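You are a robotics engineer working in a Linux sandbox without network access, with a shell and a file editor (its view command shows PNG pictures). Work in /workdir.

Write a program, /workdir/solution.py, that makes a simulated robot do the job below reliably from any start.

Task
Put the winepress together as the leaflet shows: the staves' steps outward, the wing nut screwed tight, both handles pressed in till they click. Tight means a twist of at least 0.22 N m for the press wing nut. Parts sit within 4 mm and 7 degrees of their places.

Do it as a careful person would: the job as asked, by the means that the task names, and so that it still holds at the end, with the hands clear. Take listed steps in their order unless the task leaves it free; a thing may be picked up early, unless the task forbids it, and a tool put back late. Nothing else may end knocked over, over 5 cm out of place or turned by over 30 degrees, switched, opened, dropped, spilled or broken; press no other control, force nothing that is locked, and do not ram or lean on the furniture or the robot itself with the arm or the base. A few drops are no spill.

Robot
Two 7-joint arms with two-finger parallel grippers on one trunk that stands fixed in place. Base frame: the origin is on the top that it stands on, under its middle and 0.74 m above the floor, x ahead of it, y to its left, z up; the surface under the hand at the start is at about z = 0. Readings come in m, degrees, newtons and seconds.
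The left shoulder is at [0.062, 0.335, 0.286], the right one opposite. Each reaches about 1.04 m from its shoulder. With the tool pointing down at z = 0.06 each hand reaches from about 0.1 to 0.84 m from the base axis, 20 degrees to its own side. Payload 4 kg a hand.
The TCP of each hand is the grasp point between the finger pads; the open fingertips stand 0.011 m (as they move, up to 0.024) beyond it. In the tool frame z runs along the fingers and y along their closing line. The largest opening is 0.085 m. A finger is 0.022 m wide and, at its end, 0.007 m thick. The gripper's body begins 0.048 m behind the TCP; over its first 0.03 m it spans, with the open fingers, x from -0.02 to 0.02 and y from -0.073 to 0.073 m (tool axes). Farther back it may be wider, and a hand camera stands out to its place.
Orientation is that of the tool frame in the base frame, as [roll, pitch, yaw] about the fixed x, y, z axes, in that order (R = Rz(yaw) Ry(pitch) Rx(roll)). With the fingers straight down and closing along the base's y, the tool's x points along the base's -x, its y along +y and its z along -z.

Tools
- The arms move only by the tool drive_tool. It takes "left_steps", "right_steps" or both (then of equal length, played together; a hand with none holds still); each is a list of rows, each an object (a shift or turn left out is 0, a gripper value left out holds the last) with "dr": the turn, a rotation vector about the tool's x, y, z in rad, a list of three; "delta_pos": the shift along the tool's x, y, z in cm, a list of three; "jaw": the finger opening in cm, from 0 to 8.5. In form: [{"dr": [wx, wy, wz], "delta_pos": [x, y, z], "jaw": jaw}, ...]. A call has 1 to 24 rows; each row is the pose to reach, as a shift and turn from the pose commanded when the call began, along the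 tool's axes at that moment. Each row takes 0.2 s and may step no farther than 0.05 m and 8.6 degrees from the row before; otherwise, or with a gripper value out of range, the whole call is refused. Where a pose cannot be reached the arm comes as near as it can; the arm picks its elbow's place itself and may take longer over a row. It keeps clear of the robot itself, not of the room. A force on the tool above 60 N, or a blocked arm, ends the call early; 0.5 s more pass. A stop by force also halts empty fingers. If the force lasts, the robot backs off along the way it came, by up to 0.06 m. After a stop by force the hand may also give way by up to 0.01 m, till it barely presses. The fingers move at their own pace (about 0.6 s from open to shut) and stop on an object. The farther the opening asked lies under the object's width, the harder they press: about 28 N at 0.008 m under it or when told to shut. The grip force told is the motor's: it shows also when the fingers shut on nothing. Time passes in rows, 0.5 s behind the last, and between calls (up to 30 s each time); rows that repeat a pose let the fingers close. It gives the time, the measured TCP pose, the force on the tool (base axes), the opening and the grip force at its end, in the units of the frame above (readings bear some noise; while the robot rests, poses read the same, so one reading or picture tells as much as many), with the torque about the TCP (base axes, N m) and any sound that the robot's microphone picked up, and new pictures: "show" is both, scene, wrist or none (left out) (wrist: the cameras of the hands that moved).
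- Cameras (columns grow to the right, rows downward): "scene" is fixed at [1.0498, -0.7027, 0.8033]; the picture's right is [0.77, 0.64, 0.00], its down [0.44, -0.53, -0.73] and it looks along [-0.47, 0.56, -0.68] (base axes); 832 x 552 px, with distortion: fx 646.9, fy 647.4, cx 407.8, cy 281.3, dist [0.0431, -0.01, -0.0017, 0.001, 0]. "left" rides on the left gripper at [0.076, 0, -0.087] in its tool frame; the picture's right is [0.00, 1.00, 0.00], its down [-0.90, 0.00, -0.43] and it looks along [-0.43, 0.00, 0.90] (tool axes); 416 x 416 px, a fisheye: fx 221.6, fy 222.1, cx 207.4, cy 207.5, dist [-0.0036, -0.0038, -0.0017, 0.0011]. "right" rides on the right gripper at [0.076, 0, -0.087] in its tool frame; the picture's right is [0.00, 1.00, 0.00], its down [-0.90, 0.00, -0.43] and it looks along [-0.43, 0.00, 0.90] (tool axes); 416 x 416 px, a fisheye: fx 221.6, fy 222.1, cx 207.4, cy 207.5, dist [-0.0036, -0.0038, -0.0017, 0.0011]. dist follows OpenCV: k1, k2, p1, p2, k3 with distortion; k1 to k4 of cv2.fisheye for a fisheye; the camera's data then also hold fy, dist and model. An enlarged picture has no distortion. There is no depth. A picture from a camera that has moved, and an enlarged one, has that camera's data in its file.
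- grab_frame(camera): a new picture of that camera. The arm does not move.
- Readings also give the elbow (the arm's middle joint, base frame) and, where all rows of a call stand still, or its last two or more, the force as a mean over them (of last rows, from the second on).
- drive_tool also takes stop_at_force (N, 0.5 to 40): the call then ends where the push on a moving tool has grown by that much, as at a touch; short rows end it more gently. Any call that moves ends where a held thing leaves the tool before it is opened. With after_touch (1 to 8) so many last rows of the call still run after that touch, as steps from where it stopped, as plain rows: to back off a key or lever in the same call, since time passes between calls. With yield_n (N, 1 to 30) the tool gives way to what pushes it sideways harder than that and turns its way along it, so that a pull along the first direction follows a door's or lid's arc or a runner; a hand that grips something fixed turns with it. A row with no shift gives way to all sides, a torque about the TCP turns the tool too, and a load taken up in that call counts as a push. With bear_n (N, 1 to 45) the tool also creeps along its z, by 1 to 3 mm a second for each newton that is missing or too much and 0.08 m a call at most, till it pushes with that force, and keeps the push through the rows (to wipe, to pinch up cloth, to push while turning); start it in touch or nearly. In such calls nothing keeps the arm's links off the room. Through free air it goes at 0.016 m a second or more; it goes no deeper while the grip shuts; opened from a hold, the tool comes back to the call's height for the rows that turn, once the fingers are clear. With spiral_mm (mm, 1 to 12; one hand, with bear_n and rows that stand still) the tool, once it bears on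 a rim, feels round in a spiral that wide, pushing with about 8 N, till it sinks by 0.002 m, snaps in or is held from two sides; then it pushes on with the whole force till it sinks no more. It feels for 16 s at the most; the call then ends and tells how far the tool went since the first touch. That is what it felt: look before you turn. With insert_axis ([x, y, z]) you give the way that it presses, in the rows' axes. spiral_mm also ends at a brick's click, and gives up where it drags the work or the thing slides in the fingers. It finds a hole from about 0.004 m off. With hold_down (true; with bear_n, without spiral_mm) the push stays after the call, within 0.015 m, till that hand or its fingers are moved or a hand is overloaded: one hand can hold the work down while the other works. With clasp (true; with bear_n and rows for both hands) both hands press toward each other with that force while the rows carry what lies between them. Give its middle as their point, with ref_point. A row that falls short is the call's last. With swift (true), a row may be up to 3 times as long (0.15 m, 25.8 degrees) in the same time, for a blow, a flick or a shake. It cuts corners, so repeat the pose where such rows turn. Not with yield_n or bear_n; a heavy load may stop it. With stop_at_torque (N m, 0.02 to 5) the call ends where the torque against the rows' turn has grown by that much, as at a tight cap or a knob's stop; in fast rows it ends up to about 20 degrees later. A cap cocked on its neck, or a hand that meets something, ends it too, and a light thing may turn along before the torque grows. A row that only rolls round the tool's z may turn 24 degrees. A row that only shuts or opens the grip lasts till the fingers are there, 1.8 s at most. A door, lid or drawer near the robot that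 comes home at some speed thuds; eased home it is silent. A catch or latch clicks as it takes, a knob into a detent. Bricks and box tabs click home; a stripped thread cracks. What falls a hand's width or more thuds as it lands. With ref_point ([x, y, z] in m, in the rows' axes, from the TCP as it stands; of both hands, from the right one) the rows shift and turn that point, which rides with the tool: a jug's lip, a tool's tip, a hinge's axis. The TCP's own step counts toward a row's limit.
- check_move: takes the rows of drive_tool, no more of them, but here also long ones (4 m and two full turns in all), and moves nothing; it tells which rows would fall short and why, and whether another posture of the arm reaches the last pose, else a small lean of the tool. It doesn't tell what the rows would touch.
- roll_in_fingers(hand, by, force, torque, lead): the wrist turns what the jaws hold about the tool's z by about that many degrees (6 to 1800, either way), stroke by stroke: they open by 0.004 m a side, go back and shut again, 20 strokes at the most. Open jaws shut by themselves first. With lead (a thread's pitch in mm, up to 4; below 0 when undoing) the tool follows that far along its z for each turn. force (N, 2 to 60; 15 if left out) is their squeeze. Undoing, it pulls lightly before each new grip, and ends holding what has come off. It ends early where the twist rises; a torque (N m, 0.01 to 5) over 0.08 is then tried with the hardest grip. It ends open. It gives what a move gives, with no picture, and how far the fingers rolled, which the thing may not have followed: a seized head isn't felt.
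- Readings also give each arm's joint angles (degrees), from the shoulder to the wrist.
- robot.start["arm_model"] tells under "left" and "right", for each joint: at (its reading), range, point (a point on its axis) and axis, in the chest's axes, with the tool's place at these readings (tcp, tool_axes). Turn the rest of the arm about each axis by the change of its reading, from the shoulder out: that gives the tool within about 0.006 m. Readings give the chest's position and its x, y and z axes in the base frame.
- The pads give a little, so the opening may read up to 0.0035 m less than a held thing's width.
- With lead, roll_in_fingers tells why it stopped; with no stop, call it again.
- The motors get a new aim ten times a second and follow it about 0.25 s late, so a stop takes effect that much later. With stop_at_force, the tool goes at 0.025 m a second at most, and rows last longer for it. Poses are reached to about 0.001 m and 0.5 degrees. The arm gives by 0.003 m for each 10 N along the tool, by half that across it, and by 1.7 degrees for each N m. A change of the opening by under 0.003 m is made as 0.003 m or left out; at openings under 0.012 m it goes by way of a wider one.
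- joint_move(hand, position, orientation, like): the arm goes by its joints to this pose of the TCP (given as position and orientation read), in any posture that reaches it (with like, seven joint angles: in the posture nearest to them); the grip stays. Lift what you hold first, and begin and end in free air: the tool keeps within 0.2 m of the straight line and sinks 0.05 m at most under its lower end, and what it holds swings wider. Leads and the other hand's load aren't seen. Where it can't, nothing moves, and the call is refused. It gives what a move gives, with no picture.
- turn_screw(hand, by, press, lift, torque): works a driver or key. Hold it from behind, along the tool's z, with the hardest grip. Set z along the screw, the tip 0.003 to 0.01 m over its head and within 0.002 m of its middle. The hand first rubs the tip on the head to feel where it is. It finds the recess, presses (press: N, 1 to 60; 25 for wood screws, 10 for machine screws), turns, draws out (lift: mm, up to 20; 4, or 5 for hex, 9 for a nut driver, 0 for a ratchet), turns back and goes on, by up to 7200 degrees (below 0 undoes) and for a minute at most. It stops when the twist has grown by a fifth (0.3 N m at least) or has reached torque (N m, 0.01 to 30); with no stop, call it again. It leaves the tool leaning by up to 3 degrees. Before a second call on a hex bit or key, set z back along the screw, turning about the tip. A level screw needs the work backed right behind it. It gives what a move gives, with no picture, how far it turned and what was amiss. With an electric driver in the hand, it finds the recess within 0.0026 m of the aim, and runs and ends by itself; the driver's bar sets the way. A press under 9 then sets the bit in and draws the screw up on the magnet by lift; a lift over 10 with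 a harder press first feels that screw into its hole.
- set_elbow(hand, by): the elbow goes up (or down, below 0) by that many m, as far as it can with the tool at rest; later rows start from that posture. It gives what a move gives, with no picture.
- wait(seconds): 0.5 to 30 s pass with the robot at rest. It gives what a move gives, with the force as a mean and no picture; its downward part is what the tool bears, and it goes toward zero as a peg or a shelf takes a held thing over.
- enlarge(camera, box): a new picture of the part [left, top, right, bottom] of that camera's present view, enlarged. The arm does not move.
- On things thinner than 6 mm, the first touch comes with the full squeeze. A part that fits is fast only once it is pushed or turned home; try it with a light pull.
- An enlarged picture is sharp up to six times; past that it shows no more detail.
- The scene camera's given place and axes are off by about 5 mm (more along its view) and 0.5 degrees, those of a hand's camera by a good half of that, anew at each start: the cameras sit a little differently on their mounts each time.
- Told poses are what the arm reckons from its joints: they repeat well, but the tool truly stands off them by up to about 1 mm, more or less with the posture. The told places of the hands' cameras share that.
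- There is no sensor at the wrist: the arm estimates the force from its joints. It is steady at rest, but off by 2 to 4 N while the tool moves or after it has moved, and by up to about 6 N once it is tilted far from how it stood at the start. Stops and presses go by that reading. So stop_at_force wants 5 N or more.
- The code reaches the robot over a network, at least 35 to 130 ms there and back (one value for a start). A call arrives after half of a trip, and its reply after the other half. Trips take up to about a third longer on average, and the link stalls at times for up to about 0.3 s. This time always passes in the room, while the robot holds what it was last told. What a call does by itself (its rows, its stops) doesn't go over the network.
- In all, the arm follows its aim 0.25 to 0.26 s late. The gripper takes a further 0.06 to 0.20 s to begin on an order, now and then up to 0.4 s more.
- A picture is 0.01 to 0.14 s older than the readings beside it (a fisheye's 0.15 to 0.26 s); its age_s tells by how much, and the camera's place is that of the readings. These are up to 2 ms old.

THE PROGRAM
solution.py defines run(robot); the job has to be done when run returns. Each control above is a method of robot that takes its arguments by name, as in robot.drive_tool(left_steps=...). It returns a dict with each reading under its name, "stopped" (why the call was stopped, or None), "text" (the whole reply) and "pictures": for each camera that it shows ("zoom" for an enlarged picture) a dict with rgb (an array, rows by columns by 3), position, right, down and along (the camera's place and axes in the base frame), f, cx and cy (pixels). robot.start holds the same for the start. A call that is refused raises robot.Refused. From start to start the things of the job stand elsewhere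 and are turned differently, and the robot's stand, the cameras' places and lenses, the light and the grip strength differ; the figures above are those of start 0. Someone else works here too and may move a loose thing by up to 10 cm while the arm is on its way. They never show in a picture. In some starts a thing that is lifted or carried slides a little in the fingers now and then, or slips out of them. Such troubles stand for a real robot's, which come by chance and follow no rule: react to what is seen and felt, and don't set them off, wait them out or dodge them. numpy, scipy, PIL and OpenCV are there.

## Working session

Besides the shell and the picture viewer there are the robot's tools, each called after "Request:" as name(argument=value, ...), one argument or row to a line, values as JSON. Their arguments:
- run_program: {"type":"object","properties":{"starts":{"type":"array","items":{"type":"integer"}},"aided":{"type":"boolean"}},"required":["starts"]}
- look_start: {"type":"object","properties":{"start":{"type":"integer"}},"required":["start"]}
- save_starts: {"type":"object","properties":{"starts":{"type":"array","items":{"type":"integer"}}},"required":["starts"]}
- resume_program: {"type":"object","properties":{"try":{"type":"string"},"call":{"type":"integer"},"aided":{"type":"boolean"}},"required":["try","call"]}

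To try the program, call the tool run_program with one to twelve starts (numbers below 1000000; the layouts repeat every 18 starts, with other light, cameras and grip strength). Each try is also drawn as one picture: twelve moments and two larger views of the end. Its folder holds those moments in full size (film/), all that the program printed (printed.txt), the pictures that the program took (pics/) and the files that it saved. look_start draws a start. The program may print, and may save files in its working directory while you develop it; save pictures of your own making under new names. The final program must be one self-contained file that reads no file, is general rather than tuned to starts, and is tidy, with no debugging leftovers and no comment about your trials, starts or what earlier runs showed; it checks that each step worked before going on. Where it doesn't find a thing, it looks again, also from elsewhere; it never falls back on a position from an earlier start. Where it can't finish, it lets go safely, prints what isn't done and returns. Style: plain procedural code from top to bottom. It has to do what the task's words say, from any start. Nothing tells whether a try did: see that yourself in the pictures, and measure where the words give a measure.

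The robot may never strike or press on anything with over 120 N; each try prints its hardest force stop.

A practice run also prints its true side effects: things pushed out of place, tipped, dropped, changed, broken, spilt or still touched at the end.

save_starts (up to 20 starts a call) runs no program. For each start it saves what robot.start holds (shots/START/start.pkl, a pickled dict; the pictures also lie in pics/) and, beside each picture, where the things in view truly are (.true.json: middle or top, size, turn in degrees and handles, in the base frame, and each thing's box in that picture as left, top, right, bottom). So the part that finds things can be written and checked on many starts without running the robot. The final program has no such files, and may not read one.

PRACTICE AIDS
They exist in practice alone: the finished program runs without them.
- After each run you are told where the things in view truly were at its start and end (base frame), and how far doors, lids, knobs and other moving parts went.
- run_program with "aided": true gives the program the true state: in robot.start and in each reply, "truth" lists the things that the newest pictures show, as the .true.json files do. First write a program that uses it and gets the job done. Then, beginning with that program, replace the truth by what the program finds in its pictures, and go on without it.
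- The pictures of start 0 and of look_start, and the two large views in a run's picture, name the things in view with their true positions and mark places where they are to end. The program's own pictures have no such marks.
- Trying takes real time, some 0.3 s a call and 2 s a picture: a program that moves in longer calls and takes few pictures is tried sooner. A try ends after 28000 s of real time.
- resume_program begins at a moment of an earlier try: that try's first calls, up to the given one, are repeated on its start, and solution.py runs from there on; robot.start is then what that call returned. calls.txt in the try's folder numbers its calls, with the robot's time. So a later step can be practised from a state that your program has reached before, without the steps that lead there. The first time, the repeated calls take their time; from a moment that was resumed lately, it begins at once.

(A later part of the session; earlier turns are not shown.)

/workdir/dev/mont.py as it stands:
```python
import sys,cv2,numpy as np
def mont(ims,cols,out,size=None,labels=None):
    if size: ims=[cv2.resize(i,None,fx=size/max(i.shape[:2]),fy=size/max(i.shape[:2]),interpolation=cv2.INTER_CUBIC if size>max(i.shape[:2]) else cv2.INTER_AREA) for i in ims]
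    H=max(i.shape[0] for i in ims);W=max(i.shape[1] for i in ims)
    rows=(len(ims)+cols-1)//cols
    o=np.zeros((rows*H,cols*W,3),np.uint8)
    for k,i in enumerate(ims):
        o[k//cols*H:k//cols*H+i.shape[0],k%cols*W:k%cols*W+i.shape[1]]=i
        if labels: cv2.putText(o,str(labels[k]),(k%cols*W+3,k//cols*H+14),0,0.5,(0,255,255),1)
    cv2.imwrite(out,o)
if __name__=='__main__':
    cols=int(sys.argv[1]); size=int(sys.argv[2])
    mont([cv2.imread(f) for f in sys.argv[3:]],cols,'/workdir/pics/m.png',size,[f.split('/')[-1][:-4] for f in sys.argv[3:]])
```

View /workdir/pics/m.png

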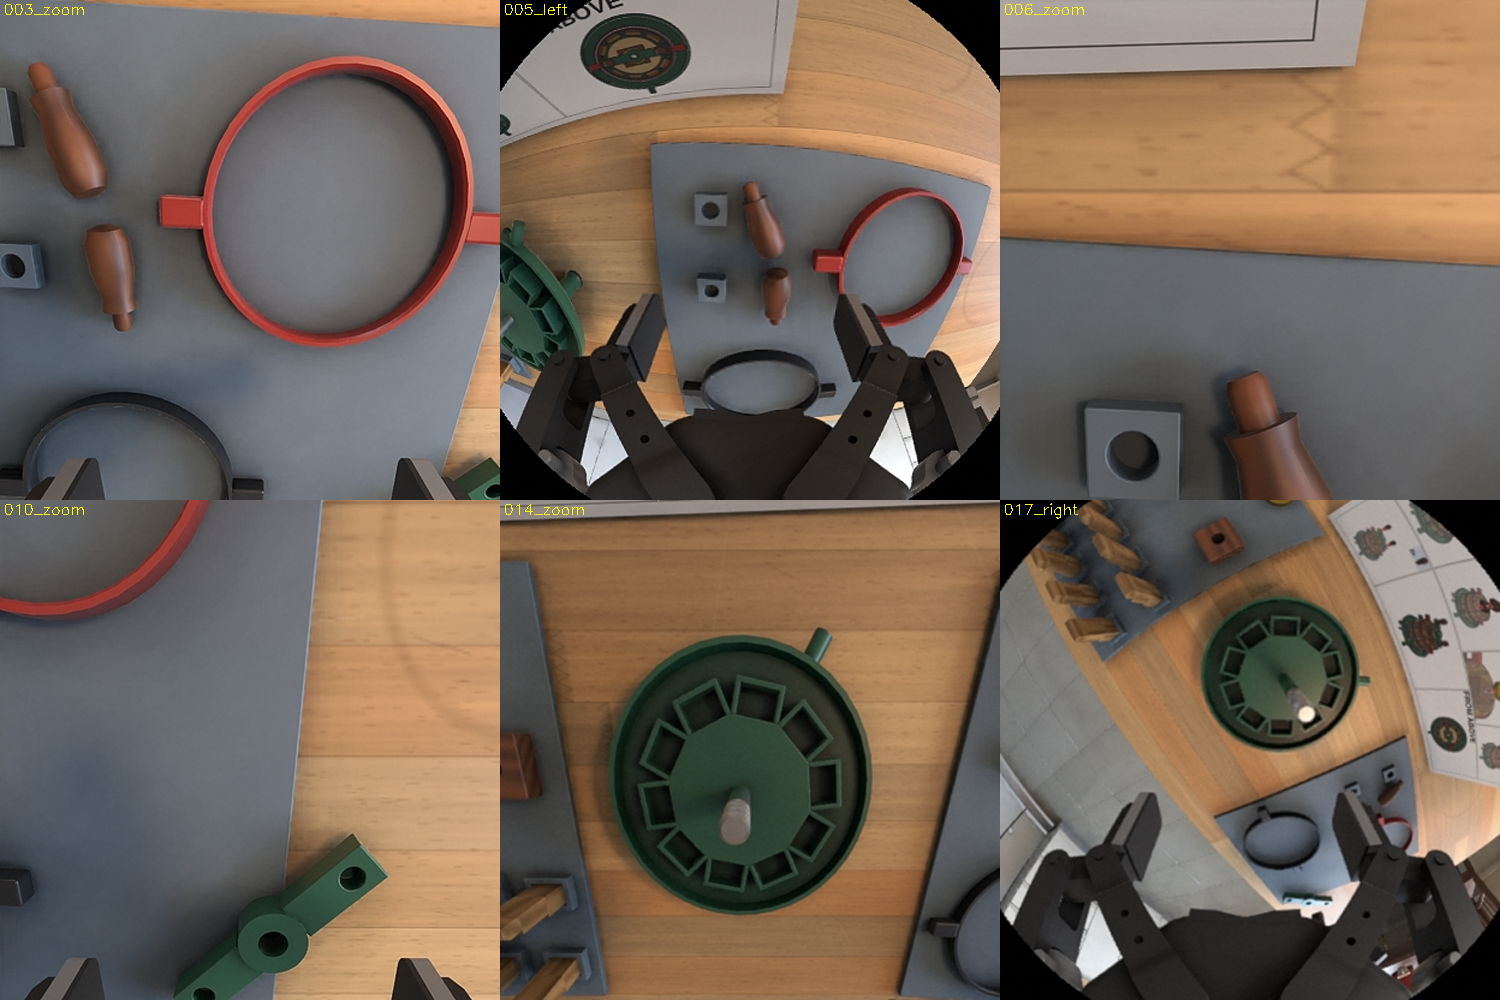

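```bash
cd /workdir
cat > dev/base.py <<'EOF'
import numpy as np, pickle, cv2
from scipy.spatial.transform import Rotation as Rot
S={'log':[]}
def note(r):
    S['r']=r
    return r
def pose(h):
    r=S['r']; return np.array(r[h+'_position']), Rot.from_euler('xyz',r[h+'_orientation'],degrees=True).as_matrix()
def down(yaw,tilt=0):
    return Rot.from_euler('xyz',[180,tilt,yaw],degrees=True).as_matrix()
def go(robot,h,p,R,jaw=None,step=0.04,quiet=False,**kw):
    p0,R0=pose(h)
    d=R0.T@(np.array(p)-p0); w=Rot.from_matrix(R0.T@R).as_rotvec()
    n=int(max(1,np.ceil(np.linalg.norm(d)/step),np.ceil(np.linalg.norm(w)/0.145)))
    rows=[{'delta_pos':(100*d*k/n).tolist(),'dr':(w*k/n).tolist()} for k in range(1,n+1)]
    if n<24: rows.append(dict(rows[-1]))
    if jaw is not None:
        for r in rows: r['jaw']=jaw*100
    r=note(robot.drive_tool(**{h+'_steps':rows},**kw))
    p1,R1=pose(h)
    if not quiet: print(h,'t',r['clock'],'at',p1,'err mm',np.round((p1-p)*1000,1),'deg',np.round(np.degrees(Rot.from_matrix(R1@R.T).as_rotvec()),2),r['stopped'],'F',r[h+'_force'],'q',r[h+'_joint angles'])
    return r
CAM=np.array([0.076,0,-0.087]); ALONG=np.array([-0.43,0,0.903])
def aim(target,yaw,tilt,dist):
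    R=down(yaw,tilt)
    return np.array(target)-R@(ALONG*dist+CAM),R
def zoom(robot,h,centre,rad):
    if h=='scene':
        c=robot.start['pictures']['scene']; v=np.array([c['right'],c['down'],c['along']])@(np.array(centre)-c['position'])
        u=c['cx']+c['f']*v[0]/v[2]; w=c['cy']+c['f']*v[1]/v[2]; s=c['f']*rad/v[2]
    else:
        p,R=pose(h); v=np.array([[0,1,0],[-.903,0,-.43],ALONG])@(R.T@(np.array(centre)-p)-CAM)
        th=np.arctan2(np.hypot(*v[:2]),v[2]); k=222*th/max(np.hypot(*v[:2]),1e-9)
        u=207.5+k*v[0]; w=207.5+k*v[1]; s=222*np.arctan(rad/np.linalg.norm(v))
    W,H=(832,552) if h=='scene' else (416,416)
    r=note(robot.enlarge(camera=h,box=[int(max(0,u-s)),int(max(0,w-s)),int(min(W,u+s)),int(min(H,w+s))]))
    r['cam']=h; S['log'].append(r)
    return r
def grab(robot,h):
    r=note(robot.grab_frame(camera=h)); r['cam']=h; S['log'].append(r); return r
EOF
cat dev/base.py > solution.py; cat >> solution.py <<'EOF'
def run(robot):
    note(robot.start)
    st=np.array([0.525,-0.076,0.06])
    go(robot,'left',[0.5,0.35,0.33],down(270))
    go(robot,'left',[0.5,0.35,0.33],down(350))
    go(robot,'right',[0.5,-0.2,0.33],down(150))
    for yaw,tilt,d in [(150,0,.25),(90,0,.25),(0,0,.25),(-90,0,.25),(-90,25,.25),(0,-25,.25),(0,20,.25)]:
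        p,R=aim(st,yaw,tilt,d); 
        if p[2]<0.21: p,R=aim(st,yaw,tilt,d+0.06)
        go(robot,'right',p,R); grab(robot,'right'); zoom(robot,'right',st,0.10)
        if tilt==0 and yaw in(0,90): zoom(robot,'right',st+[0.054*np.cos(np.radians(yaw)),0.054*np.sin(np.radians(yaw)),0],0.04)
        if tilt>0: zoom(robot,'right',st+[0,0,0.09],0.04)
    for tg,yaw,tilt,d,rad in [([0.685,-0.467,0.06],-90,35,.22,.06),([0.685,-0.467,0.06],-20,25,.22,.06),([0.459,-0.47,0.03],0,-15,.22,.06),([0.459,-0.47,0.03],-90,20,.22,.06),([0.487,-0.382,0.02],-90,0,.22,.04),([0.417,-0.289,0.013],-90,0,.22,.03),([0.417,-0.289,0.013],0,-10,.22,.03)]:
        p,R=aim(tg,yaw,tilt,d); q,Q=pose('right'); go(robot,'right',[q[0],q[1],max(q[2],0.22)],Q,quiet=True); go(robot,'right',[p[0],p[1],0.22],R,quiet=True)
        go(robot,'right',p,R); grab(robot,'right'); zoom(robot,'right',tg,rad)
    go(robot,'right',[0.5,-0.35,0.33],down(0))
    for yaw,tilt,d in [(0,0,.25),(90,0,.25),(0,0,.3),(-110,0,.25),(0,20,.3)]:
        p,R=aim(st,yaw,tilt,d); go(robot,'left',p,R); grab(robot,'left'); zoom(robot,'left',st,0.10)
    go(robot,'left',[0.5,0.05,0.25],down(0,30))
    grab(robot,'left'); zoom(robot,'left',[0.33,0.04,0.05],0.05); zoom(robot,'left',[0.33,-0.06,0.05],0.05)
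    for tg,rad in [([0.651,0.173,0.015],.095),([0.47,0.30,0.015],.09),([0.665,0.385,0.02],.07),([0.46,0.165,0.015],.065)]:
        for yaw,tilt in [(0,-20),(90,15)]:
            p,R=aim(tg,yaw,tilt,0.2);  q,Q=pose('left'); go(robot,'left',[q[0],q[1],max(q[2],0.15)],Q,quiet=True);  go(robot,'left',p,R); grab(robot,'left'); zoom(robot,'left',tg,rad)
    pickle.dump(S['log'],open('log.pkl','wb'))
EOF
```

```text
(no output)
```

Request:
run_program(
  starts=[0],
)

```text
start 0: the program crashed; ended at 9 s after 5 calls; force stops 0; side effects: none; picture: runs/004_start0/film.png
truly, at the start (base frame, m): winepress stand middle [0.525, -0.076, 0.088], turned -119.0 degrees; oak stave middle [0.685, -0.467, 0.058], turned 0.0 degrees; oak stave middle [0.685, -0.411, 0.058], turned 0.0 degrees; oak stave middle [0.685, -0.355, 0.058], turned 0.0 degrees; oak stave middle [0.685, -0.299, 0.058], turned 0.0 degrees; oak stave middle [0.685, -0.243, 0.058], turned 0.0 degrees; oak stave middle [0.615, -0.467, 0.058], turned 0.0 degrees; oak stave middle [0.615, -0.411, 0.058], turned 0.0 degrees; oak stave middle [0.615, -0.355, 0.058], turned 0.0 degrees; oak stave middle [0.615, -0.299, 0.058], turned 0.0 degrees; oak stave middle [0.615, -0.243, 0.058], turned 0.0 degrees; press plate middle [0.459, -0.47, 0.031], turned -175.0 degrees; press block middle [0.487, -0.382, 0.021], turned 106.0 degrees; press block middle [0.515, -0.257, 0.021], turned 90.0 degrees; thrust collar middle [0.417, -0.289, 0.013], turned 126.0 degrees; wide hoop middle [0.651, 0.173, 0.015], turned 87.0 degrees
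truly, at the end (base frame, m): winepress stand middle [0.525, -0.076, 0.088], turned -119.0 degrees; oak stave middle [0.685, -0.467, 0.058], turned 0.0 degrees; oak stave middle [0.685, -0.411, 0.058], turned 0.0 degrees; oak stave middle [0.685, -0.355, 0.058], turned 0.0 degrees; oak stave middle [0.685, -0.299, 0.058], turned 0.0 degrees; oak stave middle [0.685, -0.243, 0.058], turned 0.0 degrees; oak stave middle [0.615, -0.467, 0.058], turned 0.0 degrees; oak stave middle [0.615, -0.411, 0.058], turned 0.0 degrees; oak stave middle [0.615, -0.355, 0.058], turned 0.0 degrees; oak stave middle [0.615, -0.299, 0.058], turned 0.0 degrees; oak stave middle [0.615, -0.243, 0.058], turned 0.0 degrees; press plate middle [0.459, -0.47, 0.031], turned -175.0 degrees; press block middle [0.487, -0.382, 0.021], turned 106.0 degrees; press block middle [0.515, -0.257, 0.021], turned 90.0 degrees; thrust collar middle [0.417, -0.289, 0.013], turned 126.0 degrees; wide hoop middle [0.651, 0.173, 0.015], turned 87.0 degrees
left t 3.0 at [0.5    0.3501 0.33  ] err mm [0.  0.1 0. ] deg [-0.1 -0.   0. ] None F [0.0, 0.1, 0.5] q [-3.2, 17.9, -0.5, 80.6, 0.0, 81.4, 92.8]
left t 5.7 at [0.5002 0.3497 0.3301] err mm [ 0.2 -0.3  0.1] deg [-0.02 -0.1  -0.1 ] None F [0.1, 0.9, 0.4] q [6.1, 17.8, 12.6, 81.1, -3.8, 81.5, 16.5]
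right t 7.5 at [ 0.4999 -0.1992  0.3296] err mm [-0.1  0.8 -0.4] deg [0.01 0.22 0.  ] None F [0.0, 0.1, -0.3] q [153.9, -35.3, 105.9, 78.4, 33.6, 90.7, 105.8]
right t 9.3 at [ 0.4755 -0.0476  0.2534] err mm [ 0.1 -0.2  0.5] deg [ 0.04 -0.14  0.  ] None F [1.1, 0.1, -0.2] q [175.4, -46.8, 104.6, 80.1, 45.1, 86.3, 81.8]
Traceback (most recent call last):
  File "solution.py", line 50, in run
    go(robot,'right',p,R); grab(robot,'right'); zoom(robot,'right',st,0.10)
                                                ~~~~^^^^^^^^^^^^^^^^^^^^^^^
  File "solution.py", line 32, in zoom
    p,R=pose(h); v=np.array([[0,1,0],[-.903,0,-.43],ALONG])@(R.T@(np.array(centre)-p)-CAM)
        ~~~~^^^
  File "solution.py", line 8, in pose
    r=S['r']; return np.array(r[h+'_position']), Rot.from_euler('xyz',r[h+'_orientation'],degrees=True).as_matrix()
                              ~^^^^^^^^^^^^^^^
KeyError: 'right_position'
```

```bash
cd /workdir; d=$(ls -d runs/*|tail -1); cat $d/printed.txt | cut -c1-220; ls $d/pics | grep zoom.png | tr '\n' ' '
```

```text
left t 3.0 at [0.5    0.3501 0.33  ] err mm [0.  0.1 0. ] deg [-0.1 -0.   0. ] None F [0.0, 0.1, 0.5] q [-3.2, 17.9, -0.5, 80.6, 0.0, 81.4, 92.8]
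left t 5.7 at [0.5002 0.3497 0.3301] err mm [ 0.2 -0.3  0.1] deg [-0.02 -0.1  -0.1 ] None F [0.1, 0.9, 0.4] q [6.1, 17.8, 12.6, 81.1, -3.8, 81.5, 16.5]
right t 7.5 at [ 0.4999 -0.1992  0.3296] err mm [-0.1  0.8 -0.4] deg [0.01 0.22 0.  ] None F [0.0, 0.1, -0.3] q [153.9, -35.3, 105.9, 78.4, 33.6, 90.7, 105.8]
right t 9.3 at [ 0.4755 -0.0476  0.2534] err mm [ 0.1 -0.2  0.5] deg [ 0.04 -0.14  0.  ] None F [1.1, 0.1, -0.2] q [175.4, -46.8, 104.6, 80.1, 45.1, 86.3, 81.8]
Traceback (most recent call last):
  File "solution.py", line 50, in run
    go(robot,'right',p,R); grab(robot,'right'); zoom(robot,'right',st,0.10)
                                                ~~~~^^^^^^^^^^^^^^^^^^^^^^^
  File "solution.py", line 32, in zoom
    p,R=pose(h); v=np.array([[0,1,0],[-.903,0,-.43],ALONG])@(R.T@(np.array(centre)-p)-CAM)
        ~~~~^^^
  File "solution.py", line 8, in pose
    r=S['r']; return np.array(r[h+'_position']), Rot.from_euler('xyz',r[h+'_orientation'],degrees=True).as_matrix()
                              ~^^^^^^^^^^^^^^^
KeyError: 'right_position'
```

```bash
cd /workdir; python3 - <<'EOF'
for f in ['dev/base.py','solution.py']:
    s=open(f).read()
    s=s.replace("    S['r']=r\n","    S.setdefault('r',{}).update(r)\n").replace("r['cam']=h;","r['cam']=h; r['pose']=None if h=='scene' else pose(h);")
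    s=s.replace("""    go(robot,'left',[0.5,0.35,0.33],down(270))
    go(robot,'left',[0.5,0.35,0.33],down(350))
    go(robot,'right',[0.5,-0.2,0.33],down(150))
""","""    r=note(robot.joint_move(hand='left',position=[0.5,0.33,0.36],orientation=[180,0,0],like=[0,18,0,80,0,81,0])); print(r['text'])
    r=note(robot.joint_move(hand='right',position=[0.5,-0.33,0.36],orientation=[180,0,0],like=[0,18,0,80,0,81,0])); print(r['text'])
    go(robot,'right',[0.5,-0.2,0.33],down(100))
""")
    open(f,'w').write(s)
EOF
```

```text
(no output)
```

Request:
run_program(
  starts=[0],
  aided=true,
)

```text
start 0: the program ran to its end; ended at 131 s after 115 calls; force stops 0; side effects: none; picture: runs/005_start0/film.png
truly, at the start (base frame, m): winepress stand middle [0.525, -0.076, 0.088], turned -119.0 degrees; oak stave middle [0.685, -0.467, 0.058], turned 0.0 degrees; oak stave middle [0.685, -0.411, 0.058], turned 0.0 degrees; oak stave middle [0.685, -0.355, 0.058], turned 0.0 degrees; oak stave middle [0.685, -0.299, 0.058], turned 0.0 degrees; oak stave middle [0.685, -0.243, 0.058], turned 0.0 degrees; oak stave middle [0.615, -0.467, 0.058], turned 0.0 degrees; oak stave middle [0.615, -0.411, 0.058], turned 0.0 degrees; oak stave middle [0.615, -0.355, 0.058], turned 0.0 degrees; oak stave middle [0.615, -0.299, 0.058], turned 0.0 degrees; oak stave middle [0.615, -0.243, 0.058], turned 0.0 degrees; press plate middle [0.459, -0.47, 0.031], turned -175.0 degrees; press block middle [0.487, -0.382, 0.021], turned 106.0 degrees; press block middle [0.515, -0.257, 0.021], turned 90.0 degrees; thrust collar middle [0.417, -0.289, 0.013], turned 126.0 degrees; wide hoop middle [0.651, 0.173, 0.015], turned 87.0 degrees
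truly, at the end (base frame, m): winepress stand middle [0.525, -0.076, 0.088], turned -119.0 degrees; oak stave middle [0.685, -0.467, 0.058], turned 0.0 degrees; oak stave middle [0.685, -0.411, 0.058], turned 0.0 degrees; oak stave middle [0.685, -0.355, 0.058], turned 0.0 degrees; oak stave middle [0.685, -0.299, 0.058], turned 0.0 degrees; oak stave middle [0.685, -0.243, 0.058], turned 0.0 degrees; oak stave middle [0.615, -0.467, 0.058], turned 0.0 degrees; oak stave middle [0.615, -0.411, 0.058], turned 0.0 degrees; oak stave middle [0.615, -0.355, 0.058], turned 0.0 degrees; oak stave middle [0.615, -0.299, 0.058], turned 0.0 degrees; oak stave middle [0.615, -0.243, 0.058], turned 0.0 degrees; press plate middle [0.459, -0.47, 0.031], turned -175.0 degrees; press block middle [0.487, -0.382, 0.021], turned 106.0 degrees; press block middle [0.515, -0.257, 0.021], turned 90.0 degrees; thrust collar middle [0.417, -0.289, 0.013], turned 126.0 degrees; wide hoop middle [0.651, 0.173, 0.015], turned 87.0 degrees
8 -0.2894  0.1266] err mm [-0.1 -0.4  0.4] deg [ 0.1   0.3  -0.08] None F [-0.3, -0.1, -0.1] q [14.1, 17.1, 8.4, 127.7, -3.4, 25.8, -3.4]
right t 77.8 at [ 0.4994 -0.3498  0.3299] err mm [-0.6  0.2 -0.1] deg [ 0.2 -0.2  0. ] None F [-1.2, 0.0, -0.5] q [7.1, 17.7, 14.1, 81.3, -4.5, 81.3, 7.0]
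left t 80.9 at [ 0.5577 -0.0763  0.1986] err mm [ 1.2 -0.3 -0.2] deg [-0.1 -0.1 -0.1] None F [-1.0, 1.3, 0.7] q [38.3, 51.7, -2.4, 45.3, 1.9, 82.8, -39.9]
left t 84.0 at [ 0.5252 -0.0436  0.1992] err mm [0.2 0.9 0.4] deg [-0.   0.   0.4] None F [-0.5, 0.9, 1.6] q [46.4, 44.4, 17.0, 61.0, -12.2, 76.2, -121.5]
left t 87.0 at [ 0.5785 -0.0768  0.2436] err mm [ 0.5 -0.8 -0.3] deg [-0.   0.3  0.1] None F [-0.3, 1.6, 1.3] q [37.8, 55.6, -0.5, 28.9, 0.2, 95.7, -38.2]
left t 90.7 at [ 0.5141 -0.1049  0.1994] err mm [-0.1  0.7  0.6] deg [ 0.08 -0.35 -0.4 ] None F [-0.7, 0.9, 1.3] q [36.2, 50.7, -20.3, 50.0, 16.0, 81.3, 58.5]
left t 92.7 at [ 0.5587 -0.094   0.2048] err mm [-79.  -18.   -9.9] deg [-12.09  -8.51 -68.92] None F [0.5, 1.5, 0.6] q [39.7, 71.1, -11.8, 3.0, 10.8, 114.3, 29.5]
left t 95.3 at [0.5004 0.0494 0.2495] err mm [ 0.4 -0.6 -0.5] deg [-0.17 -0.1  -0.1 ] None F [0.4, 0.6, 2.4] q [21.6, 55.4, -12.4, 37.0, -5.2, 114.2, -31.9]
left t 98.7 at [0.6276 0.1745 0.1063] err mm [-0.8  1.5 -0.1] deg [-0.19  0.2   0.03] None F [-2.5, 1.3, -0.4] q [10.2, 39.4, -12.7, 95.0, 28.8, 30.3, -41.9]
left t 103.1 at [0.6513 0.207  0.1023] err mm [ 0.3  0.1 -0.5] deg [0.2  0.1  0.27] None F [-0.8, 1.2, 1.1] q [0.6, 50.0, -7.1, 70.1, -10.9, 59.2, -89.9]
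left t 107.5 at [0.4476 0.2999 0.1051] err mm [ 0.2 -0.1 -1.3] deg [-0.  -0.1 -0.3] None F [-1.2, 0.0, -0.7] q [1.5, 20.8, -5.3, 133.7, 34.9, 6.8, -39.9]
left t 111.9 at [0.4701 0.3332 0.1021] err mm [ 0.1 -0.7 -0.7] deg [-0.   0.  -0.1] None F [-0.8, 0.9, 1.3] q [-20.8, 32.4, -12.9, 109.0, -11.7, 42.5, -71.4]
left t 116.3 at [0.6431 0.3856 0.1113] err mm [ 0.7  0.6 -0.1] deg [-0.19  0.1   0.03] None F [-1.3, 1.9, -0.4] q [-21.4, 39.8, -23.0, 96.0, 26.4, 28.7, -15.4]
left t 122.1 at [0.6651 0.4188 0.1092] err mm [ 0.1 -0.1  1.4] deg [ 0.1  -0.1   0.13] None F [-0.7, 0.2, 0.5] q [-19.9, 54.4, -9.8, 59.6, -7.0, 70.1, -73.6]
left t 126.6 at [0.4371 0.1648 0.107 ] err mm [-0.3 -0.2  0.6] deg [-0.47  0.1  -0.07] None F [-1.9, 2.0, -0.4] q [29.8, 23.1, -1.2, 127.9, 42.0, 15.3, -70.2]
left t 131.0 at [0.4601 0.1997 0.1028] err mm [ 0.1  0.8 -0. ] deg [-0.    0.39 -0.  ] None F [-0.2, -0.6, 0.7] q [-1.4, 31.0, -11.6, 111.5, -15.0, 37.1, -86.6]
```

```bash
cd /workdir; d=$(ls -d runs/*|tail -1); cat $d/printed.txt | cut -c1-220 | head -42; ls $d/pics | grep zoom.png | tr '\n' ' '
```

```text
clock: 8.0
left_position: [0.4998, 0.3299, 0.3602]
left_orientation: [-179.9, 0.0, -0.1]
left_force: [-1.4, 1.0, 0.3]
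left_torque: [-0.2, -0.08, -0.03]
left_opening: 0.085
left_grasp_force: 0.1
left_joint angles: [1.0, 17.4, 1.5, 75.9, -0.3, 86.8, 0.6]
left_elbow: [0.186, 0.3329, 0.6869]
right_position: [0.3515, -0.2972, 0.3573]
right_orientation: [179.9, 0.0, 180.0]
right_force: [-0.2, 0.4, -0.2]
right_torque: [-0.06, 0.01, 0.01]
right_opening: 0.085
right_grasp_force: 0.0
right_joint angles: [110.3, -32.4, 64.6, 101.1, 28.9, 93.5, 132.2]
right_elbow: [0.1449, -0.5329, 0.6441]
chest position: [0.0001, 0.0, 0.2858]
chest axes: [[1.0, 0.0, 0.0], [0.0, 1.0, 0.0], [0.0, 0.0, 1.0]]
clock: 15.3
left_position: [0.4999, 0.3298, 0.3601]
left_orientation: [-179.9, 0.0, -0.2]
left_force: [-1.4, 0.9, 0.3]
left_torque: [-0.2, -0.09, -0.03]
left_opening: 0.085
left_grasp_force: 0.0
left_joint angles: [1.0, 17.4, 1.5, 75.8, -0.3, 86.8, 0.6]
left_elbow: [0.186, 0.3329, 0.6869]
right_position: [0.5002, -0.3303, 0.3597]
right_orientation: [180.0, -0.2, 0.1]
right_force: [-0.5, 0.1, -0.2]
right_torque: [-0.01, -0.14, 0.11]
right_opening: 0.085
right_grasp_force: 0.0
right_joint angles: [0.9, 17.3, 1.6, 76.0, -0.5, 86.5, 0.7]
right_elbow: [0.1849, -0.3328, 0.688]
chest position: [0.0001, 0.0, 0.2858]
chest axes: [[1.0, 0.0, 0.0], [0.0, 1.0, 0.0], [0.0, 0.0, 1.0]]
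right t 18.7 at [ 0.4998 -0.1998  0.3304] err mm [-0.2  0.2  0.4] deg [-0.09  0.49 -0.2 ] None F [0.6, -0.1, 0.3] q [3.2, 22.2, -20.2, 75.9, 7.4, 83.7, 77.0]
right t 20.8 at [ 0.4754 -0.0473  0.2528] err mm [ 0.   0.1 -0.1] deg [ 0.09 -0.05  0.3 ] None F [-0.1, 0.2, 0.1] q [15.3, 32.3, -32.1, 77.7, 17.1, 74.6, 102.4]
right t 23.3 at [ 0.5261 -0.0185  0.2532] err mm [1.1 0.2 0.3] deg [-0.  -0.2 -0.2] None F [0.5, 0.0, -0.2] q [25.5, 37.9, -16.5, 64.0, 10.4, 79.3, 49.3]
right t 26.4 at [ 0.5821 -0.0763  0.2529] err mm [-0.2 -0.3 -0. ] deg [-0.  -0.1 -0.2] None F [0.3, 0.6, -0.7] q [27.7, 39.7, 4.2, 59.0, -2.7, 81.4, -24.3]
009_zoom.png 012_zoom.png 013_zoom.png 017_zoom.png 018_zoom.png 021_zoom.png 024_zoom.png 025_zoom.png 029_zoom.png 032_zoom.png 033_zoom.png 039_zoom.png 045_zoom.png 051_zoom.png 057_zoom.png 063_zoom.png 068_zoom.png 074_zoom.png 079_zoom.png 083_zoom.png 086_zoom.png 090_zoom.png 093_zoom.png 096_zoom.png 097_zoom.png 102_zoom.png 107_zoom.png 111_zoom.png 116_zoom.png 121_zoom.png 125_zoom.png 130_zoom.png 135_zoom.png 
```

```bash
cd /workdir/runs/005_start0/pics; python3 /workdir/dev/mont.py 4 416 012_zoom.png 013_zoom.png 018_zoom.png 024_zoom.png 025_zoom.png 032_zoom.png 033_zoom.png 039_zoom.png 045_zoom.png 051_zoom.png 057_zoom.png 063_zoom.png 068_zoom.png 096_zoom.png 097_zoom.png 102_zoom.png; cp /workdir/pics/m.png /workdir/pics/m1.png;  python3 /workdir/dev/mont.py 4 416 107_zoom.png 111_zoom.png 116_zoom.png 121_zoom.png 125_zoom.png 130_zoom.png 135_zoom.png 074_zoom.png
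```

```text
(no output)
```

View /workdir/pics/m1.png

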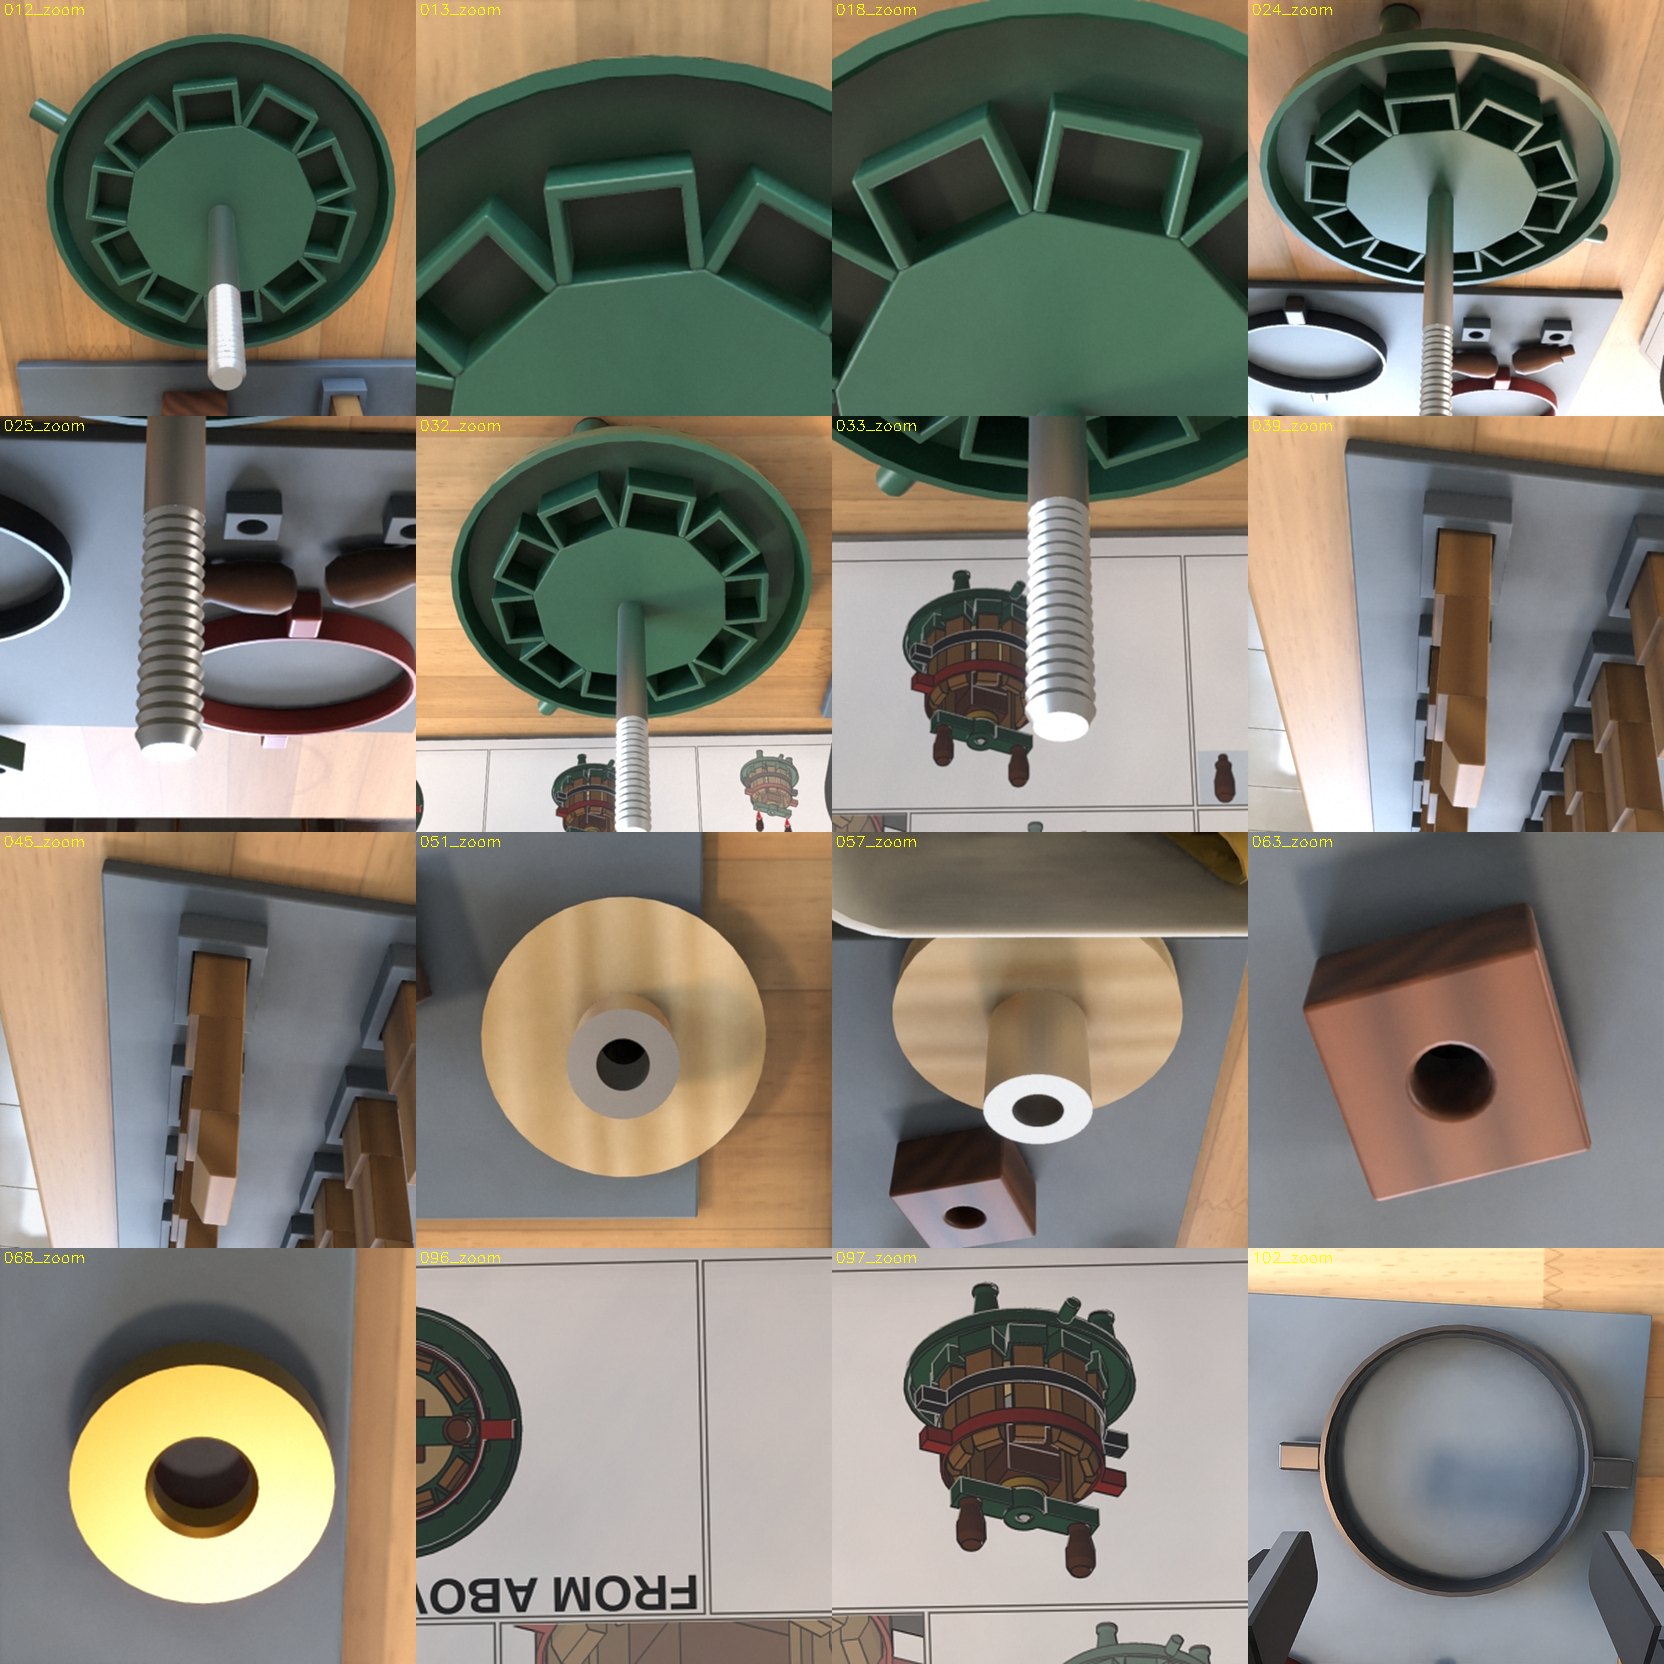

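View /workdir/pics/m.png

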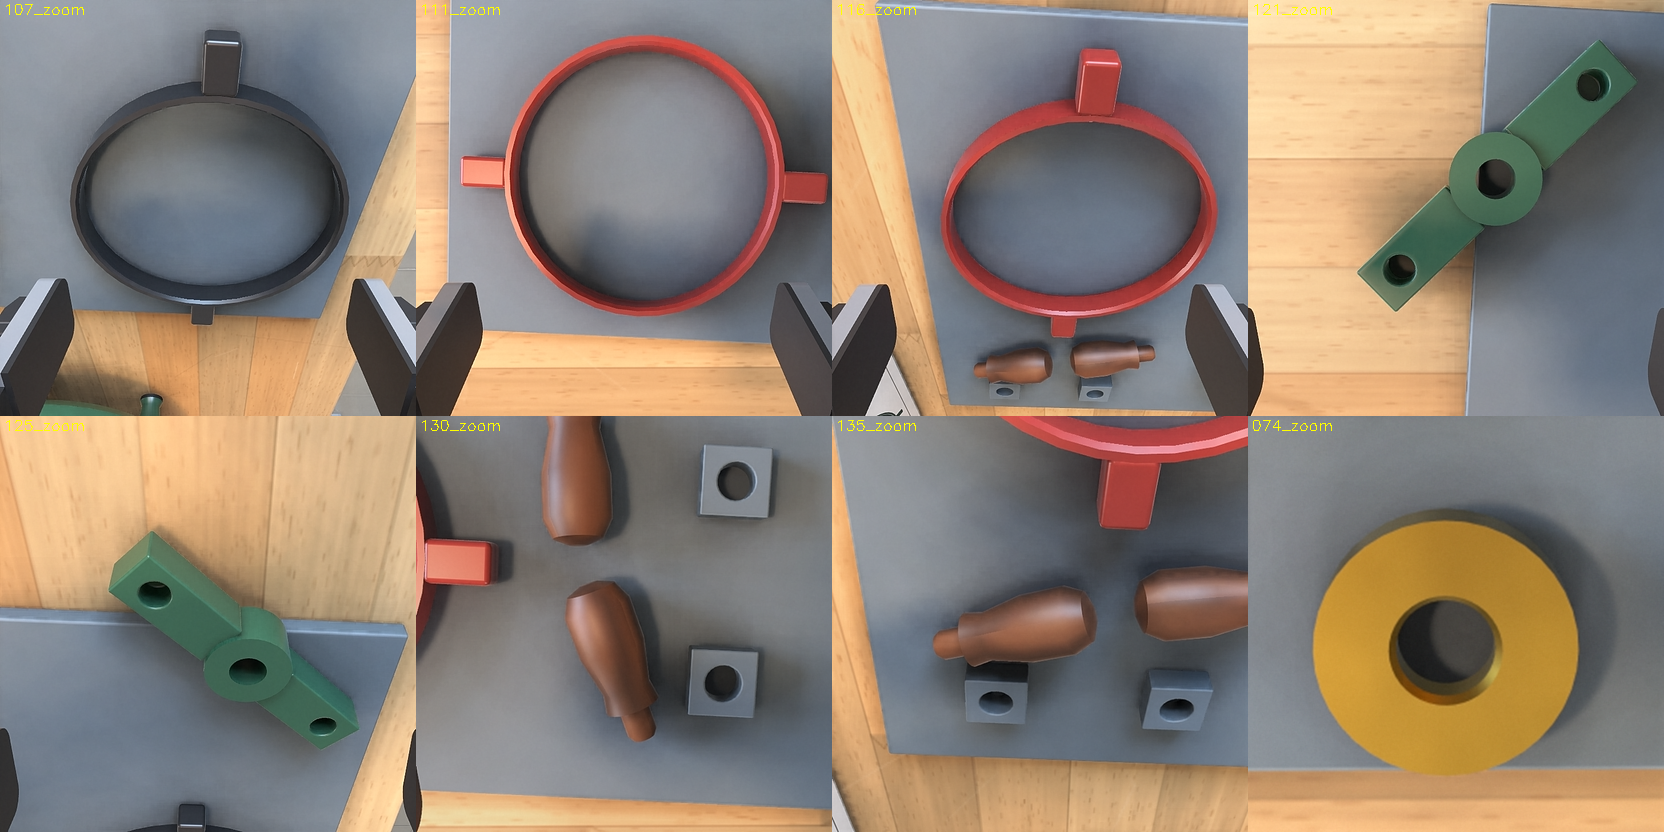

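```bash
cd /workdir; cat > dev/a_geom.py <<'EOF'
"""Assembles the winepress kit: staves, hoops, plate, blocks, collar, wing nut and handles.

Lengths are in metres, angles in radians unless a name says degrees, poses are 4 x 4 matrices.
Parts are found by matching edge models of them to the camera pictures.
"""
import time

import cv2
import numpy as np
from scipy.spatial.transform import Rotation

X, Y, Z = np.eye(3)
MM = 0.001
DEG = np.pi / 180


# ---------------------------------------------------------------- poses

def frame(position=(0, 0, 0), rotation=None):
    pose = np.eye(4)
    pose[:3, 3] = position
    if rotation is not None:
        pose[:3, :3] = rotation
    return pose


def turn(vector):
    return Rotation.from_rotvec(np.asarray(vector, float)).as_matrix()


def turn_vector(rotation):
    return Rotation.from_matrix(rotation[:3, :3]).as_rotvec()


def upright(position, yaw=0.0):
    return frame(position, turn(Z * yaw))


def inverse(pose):
    return frame(-pose[:3, :3].T @ pose[:3, 3], pose[:3, :3].T)


def carry(pose, points):
    return np.asarray(points, float) @ pose[:3, :3].T + pose[:3, 3]


def shifted(pose, shift):
    return frame(pose[:3, 3] + shift, pose[:3, :3])


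def unit(vector):
    vector = np.asarray(vector, float)
    return vector / np.maximum(np.linalg.norm(vector, axis=-1, keepdims=True), 1e-12)


def wrap(angle, period=2 * np.pi):
    return (angle + period / 2) % period - period / 2


def heading(vector):
    return float(np.arctan2(vector[1], vector[0]))


def level(angle):
    return np.array([np.cos(angle), np.sin(angle), 0.0])


def yaw_of(pose):
    return heading(pose[:3, 0])


def angle_between(a, b):
    return float(np.arccos(np.clip(unit(a) @ unit(b), -1, 1)))


def tilt_of(pose):
    return angle_between(pose[:3, 2], Z)


def swing(a, b):
    """The shortest turn that takes direction a to direction b."""
    axis = np.cross(a, b)
    if np.linalg.norm(axis) < 1e-9:
        axis = np.cross(a, X if abs(unit(a)[0]) < 0.9 else Y)
    return turn(unit(axis) * angle_between(a, b))


def distance(a, b):
    return float(np.linalg.norm(np.asarray(a) - np.asarray(b)))
EOF
cat > dev/ba.py <<'EOF'
import sys,pickle; sys.path.insert(0,'/workdir/dev')
from a_geom import *
from scipy.optimize import least_squares
log=pickle.load(open('/workdir/runs/005_start0/log.pkl','rb'))
def told(p): 
    R=np.column_stack([p['right'],p['down'],p['along']]); u,_,vt=np.linalg.svd(R); return frame(p['position'],u@vt)
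out={}
for h in ['right','left']:
    pics=[r['pictures'][h] for r in log if r['cam']==h and h in r['pictures']]
    # rectify on table plane, match SIFT
    feats=[]
    sift=cv2.SIFT_create(3000,contrastThreshold=0.008)
    for p in pics:
        T=told(p); g=cv2.cvtColor(p['rgb'],cv2.COLOR_RGB2GRAY); g=cv2.resize(g,None,fx=2,fy=2,interpolation=cv2.INTER_CUBIC)
        m=np.zeros_like(g); cv2.circle(m,(416,416),380,255,-1); m[480:]=0
        k,d=sift.detectAndCompute(g,m); uv=(np.array([x.pt for x in k])-0.25+0.5)/2-0.5
        K=np.array([[p['f'],0,p['cx']],[0,p['fy'],p['cy']],[0,0,1]])
        n=cv2.fisheye.undistortPoints(uv[:,None],K,np.array(p['dist']))[:,0]
        feats.append((T,unit(np.c_[n,np.ones(len(n))]),d))
    M=[]
    for i in range(len(pics)):
        for j in range(i):
            if distance(feats[i][0][:3,3],feats[j][0][:3,3])<0.03: continue
            ms=cv2.BFMatcher().knnMatch(feats[i][2],feats[j][2],k=2)
            for a,b in ms:
                if a.distance<0.7*b.distance: M.append((i,j,a.queryIdx,a.trainIdx))
    I=np.array([m[0] for m in M]);J=np.array([m[1] for m in M]);A=np.array([feats[m[0]][1][m[2]] for m in M]);B=np.array([feats[m[1]][1][m[3]] for m in M])
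    Ts=np.array([f[0] for f in feats])
    def res(x):
        D=frame(x[:3],turn(x[3:6])); W=Ts@D
        a=np.einsum('nij,nj->ni',W[I,:3,:3],A);b=np.einsum('nij,nj->ni',W[J,:3,:3],B); t=unit(W[I,:3,3]-W[J,:3,3])
        return np.einsum('ni,ni->n',t,np.cross(a,b))*222/np.sqrt((np.cross(t,a)**2).sum(1)+(np.cross(t,b)**2).sum(1))
    x=np.zeros(6)
    for s in (3,1,0.4): x=least_squares(res,x,loss='cauchy',f_scale=s,x_scale=[1e-3]*3+[3e-3]*3).x
    r=res(x); print(h,len(pics),len(M),(abs(r)<1).sum(),np.median(abs(r[abs(r)<1])),x[:3]*1000,x[3:]/DEG)
    print(np.round(inverse(frame(*[r for r in log if r['cam']==h][0]['pose']))@Ts[0],4))
    out[h]=x
pickle.dump(out,open('/workdir/dev/cal0.pkl','wb'))
EOF
python3 dev/ba.py
```

```text
right 14 1728 659 0.26533108637380864 [ 1.81721405  0.76800629 -2.30293589] [0.12157075 0.05033845 0.26000476]
[[-2.300e-03 -9.027e-01 -4.302e-01  7.620e-02]
 [ 1.000e+00 -2.300e-03 -5.000e-04  8.000e-04]
 [-5.000e-04 -4.302e-01  9.027e-01 -8.570e-02]
 [ 0.000e+00  0.000e+00  0.000e+00  1.000e+00]]
left 14 1500 472 0.256552389987168 [ 0.62710678 -1.79329146 -3.01890624] [ 0.02040958 -0.03680604 -0.05411709]
[[-8.000e-04 -9.022e-01 -4.314e-01  7.710e-02]
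 [ 1.000e+00 -8.000e-04 -1.000e-04 -3.000e-04]
 [-2.000e-04 -4.314e-01  9.022e-01 -8.630e-02]
 [ 0.000e+00  0.000e+00  0.000e+00  1.000e+00]]
```

```bash
cd /workdir; python3 - <<'EOF'
import sys,pickle; sys.path.insert(0,'/workdir/dev')
from a_geom import *
log=pickle.load(open('/workdir/runs/005_start0/log.pkl','rb'))
def told(p): 
    R=np.column_stack([p['right'],p['down'],p['along']]); u,_,vt=np.linalg.svd(R); return frame(p['position'],u@vt)
N=frame([.076,0,-.087],np.column_stack([[0,1,0],unit([-.9027,0,-.4302]),unit([-.4302,0,.9027])]))
for r in log:
    h=r['cam']
    if h in r['pictures']:
        D=inverse(frame(*r['pose']))@told(r['pictures'][h]); print(h,np.round(D[:3,3]*1000,1),np.round(turn_vector(D@inverse(N))/DEG,2))
for i in range(6):
    s=pickle.load(open(f'/workdir/shots/{i}/start.pkl','rb'))
    for h in ['left','right']:
        T=frame(s[h+'_position'],Rotation.from_euler('xyz',s[h+'_orientation'],degrees=True).as_matrix())
        D=inverse(T)@told(s['pictures'][h]); print(i,h,np.round(D[:3,3]*1000,1),np.round(turn_vector(D@inverse(N))/DEG,2),s['pictures'][h]['f'],s['pictures'][h]['cx'],s['pictures'][h]['cy'])
print(log[0].keys(), log[0]['text'])
EOF
```

```text
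right [ 76.2   0.8 -85.7] [-0.03  0.    0.13]
right [ 76.7  -0.1 -85.7] [ 0.02 -0.02  0.01]
right [ 76.8  -0.5 -85.9] [ 0.05 -0.04  0.02]
right [ 76.1  -0.9 -85.8] [-0.05 -0.01  0.03]
right [ 76.5  -0.6 -85.7] [ 0.03 -0.02  0.08]
right [ 76.7  -0.2 -85.6] [ 0.01 -0.04  0.12]
right [ 77.   -0.4 -85.9] [ 0.05 -0.07  0.  ]
right [ 76.6  -0.7 -85.7] [ 0.   -0.08  0.08]
right [ 76.5  -0.6 -85.9] [0.   0.03 0.04]
right [ 76.6  -0.3 -85.8] [-0.01 -0.06  0.04]
right [ 76.1  -0.3 -85.6] [0.04 0.01 0.09]
right [ 75.9  -0.5 -85.8] [-0.03  0.    0.11]
right [ 75.9  -0.2 -85.6] [0.  0.  0.1]
right [ 76.7  -0.1 -85.2] [ 0.06 -0.1   0.12]
left [ 77.1  -0.3 -86.3] [-0.01 -0.07  0.04]
left [ 76.6   0.8 -86.3] [ 0.08 -0.01  0.09]
left [ 76.5  -0.2 -86.7] [0.02 0.02 0.04]
left [ 75.8  -0.3 -86.1] [-0.05  0.03  0.03]
left [ 76.1  -1.2 -86.6] [0.   0.02 0.01]
left [ 77.1  -0.2 -86.6] [ 0.12 -0.04  0.1 ]
left [ 77.   -0.2 -86.2] [-0.04 -0.06  0.05]
left [ 76.8   0.4 -86.3] [-0.    0.04  0.05]
left [ 77.1  -0.4 -86.7] [-0.   -0.03  0.02]
left [ 77.    0.5 -86.3] [0.03 0.02 0.02]
left [ 76.7  -0.2 -86.1] [ 0.01 -0.04  0.02]
left [ 76.9   0.7 -86.1] [ 0.08 -0.02  0.04]
left [ 76.8  -0.1 -86. ] [ 0.03 -0.03  0.05]
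left [ 76.6   0.6 -86.1] [ 0.02 -0.03  0.1 ]
0 left [ 75.9   0.3 -86.2] [-0.01  0.01  0.06] 221.6 207.4 207.5
0 right [ 75.8   0.7 -85.8] [0.   0.06 0.11] 221.6 207.4 207.5
1 left [ 76.9   0.2 -86.2] [ 0.02 -0.06 -0.08] 221.6 207.4 207.5
1 right [ 77.    0.2 -85.5] [ 0.03 -0.09  0.01] 221.6 207.4 207.5
2 left [ 75.8  -0.6 -86. ] [-0.01  0.02 -0.08] 221.6 207.4 207.5
2 right [ 75.6  -0.3 -85.5] [ 0.07  0.01 -0.06] 221.6 207.4 207.5
3 left [ 76.3  -0.5 -86.5] [0.09 0.03 0.09] 221.6 207.4 207.5
3 right [ 75.9  -0.5 -85.3] [0.04 0.01 0.04] 221.6 207.4 207.5
4 left [ 75.8  -0.6 -86.2] [ 0.13  0.01 -0.  ] 221.6 207.4 207.5
4 right [ 75.8  -0.5 -85.7] [ 0.12  0.01 -0.02] 221.6 207.4 207.5
5 left [ 76.    0.8 -86. ] [ 0.   -0.13 -0.02] 221.6 207.4 207.5
5 right [ 76.1   0.7 -85.2] [-0.01 -0.04 -0.03] 221.6 207.4 207.5
dict_keys(['stopped', 'text', 'taken', 'truth', 'pictures', 'cam', 'pose']) taken
```

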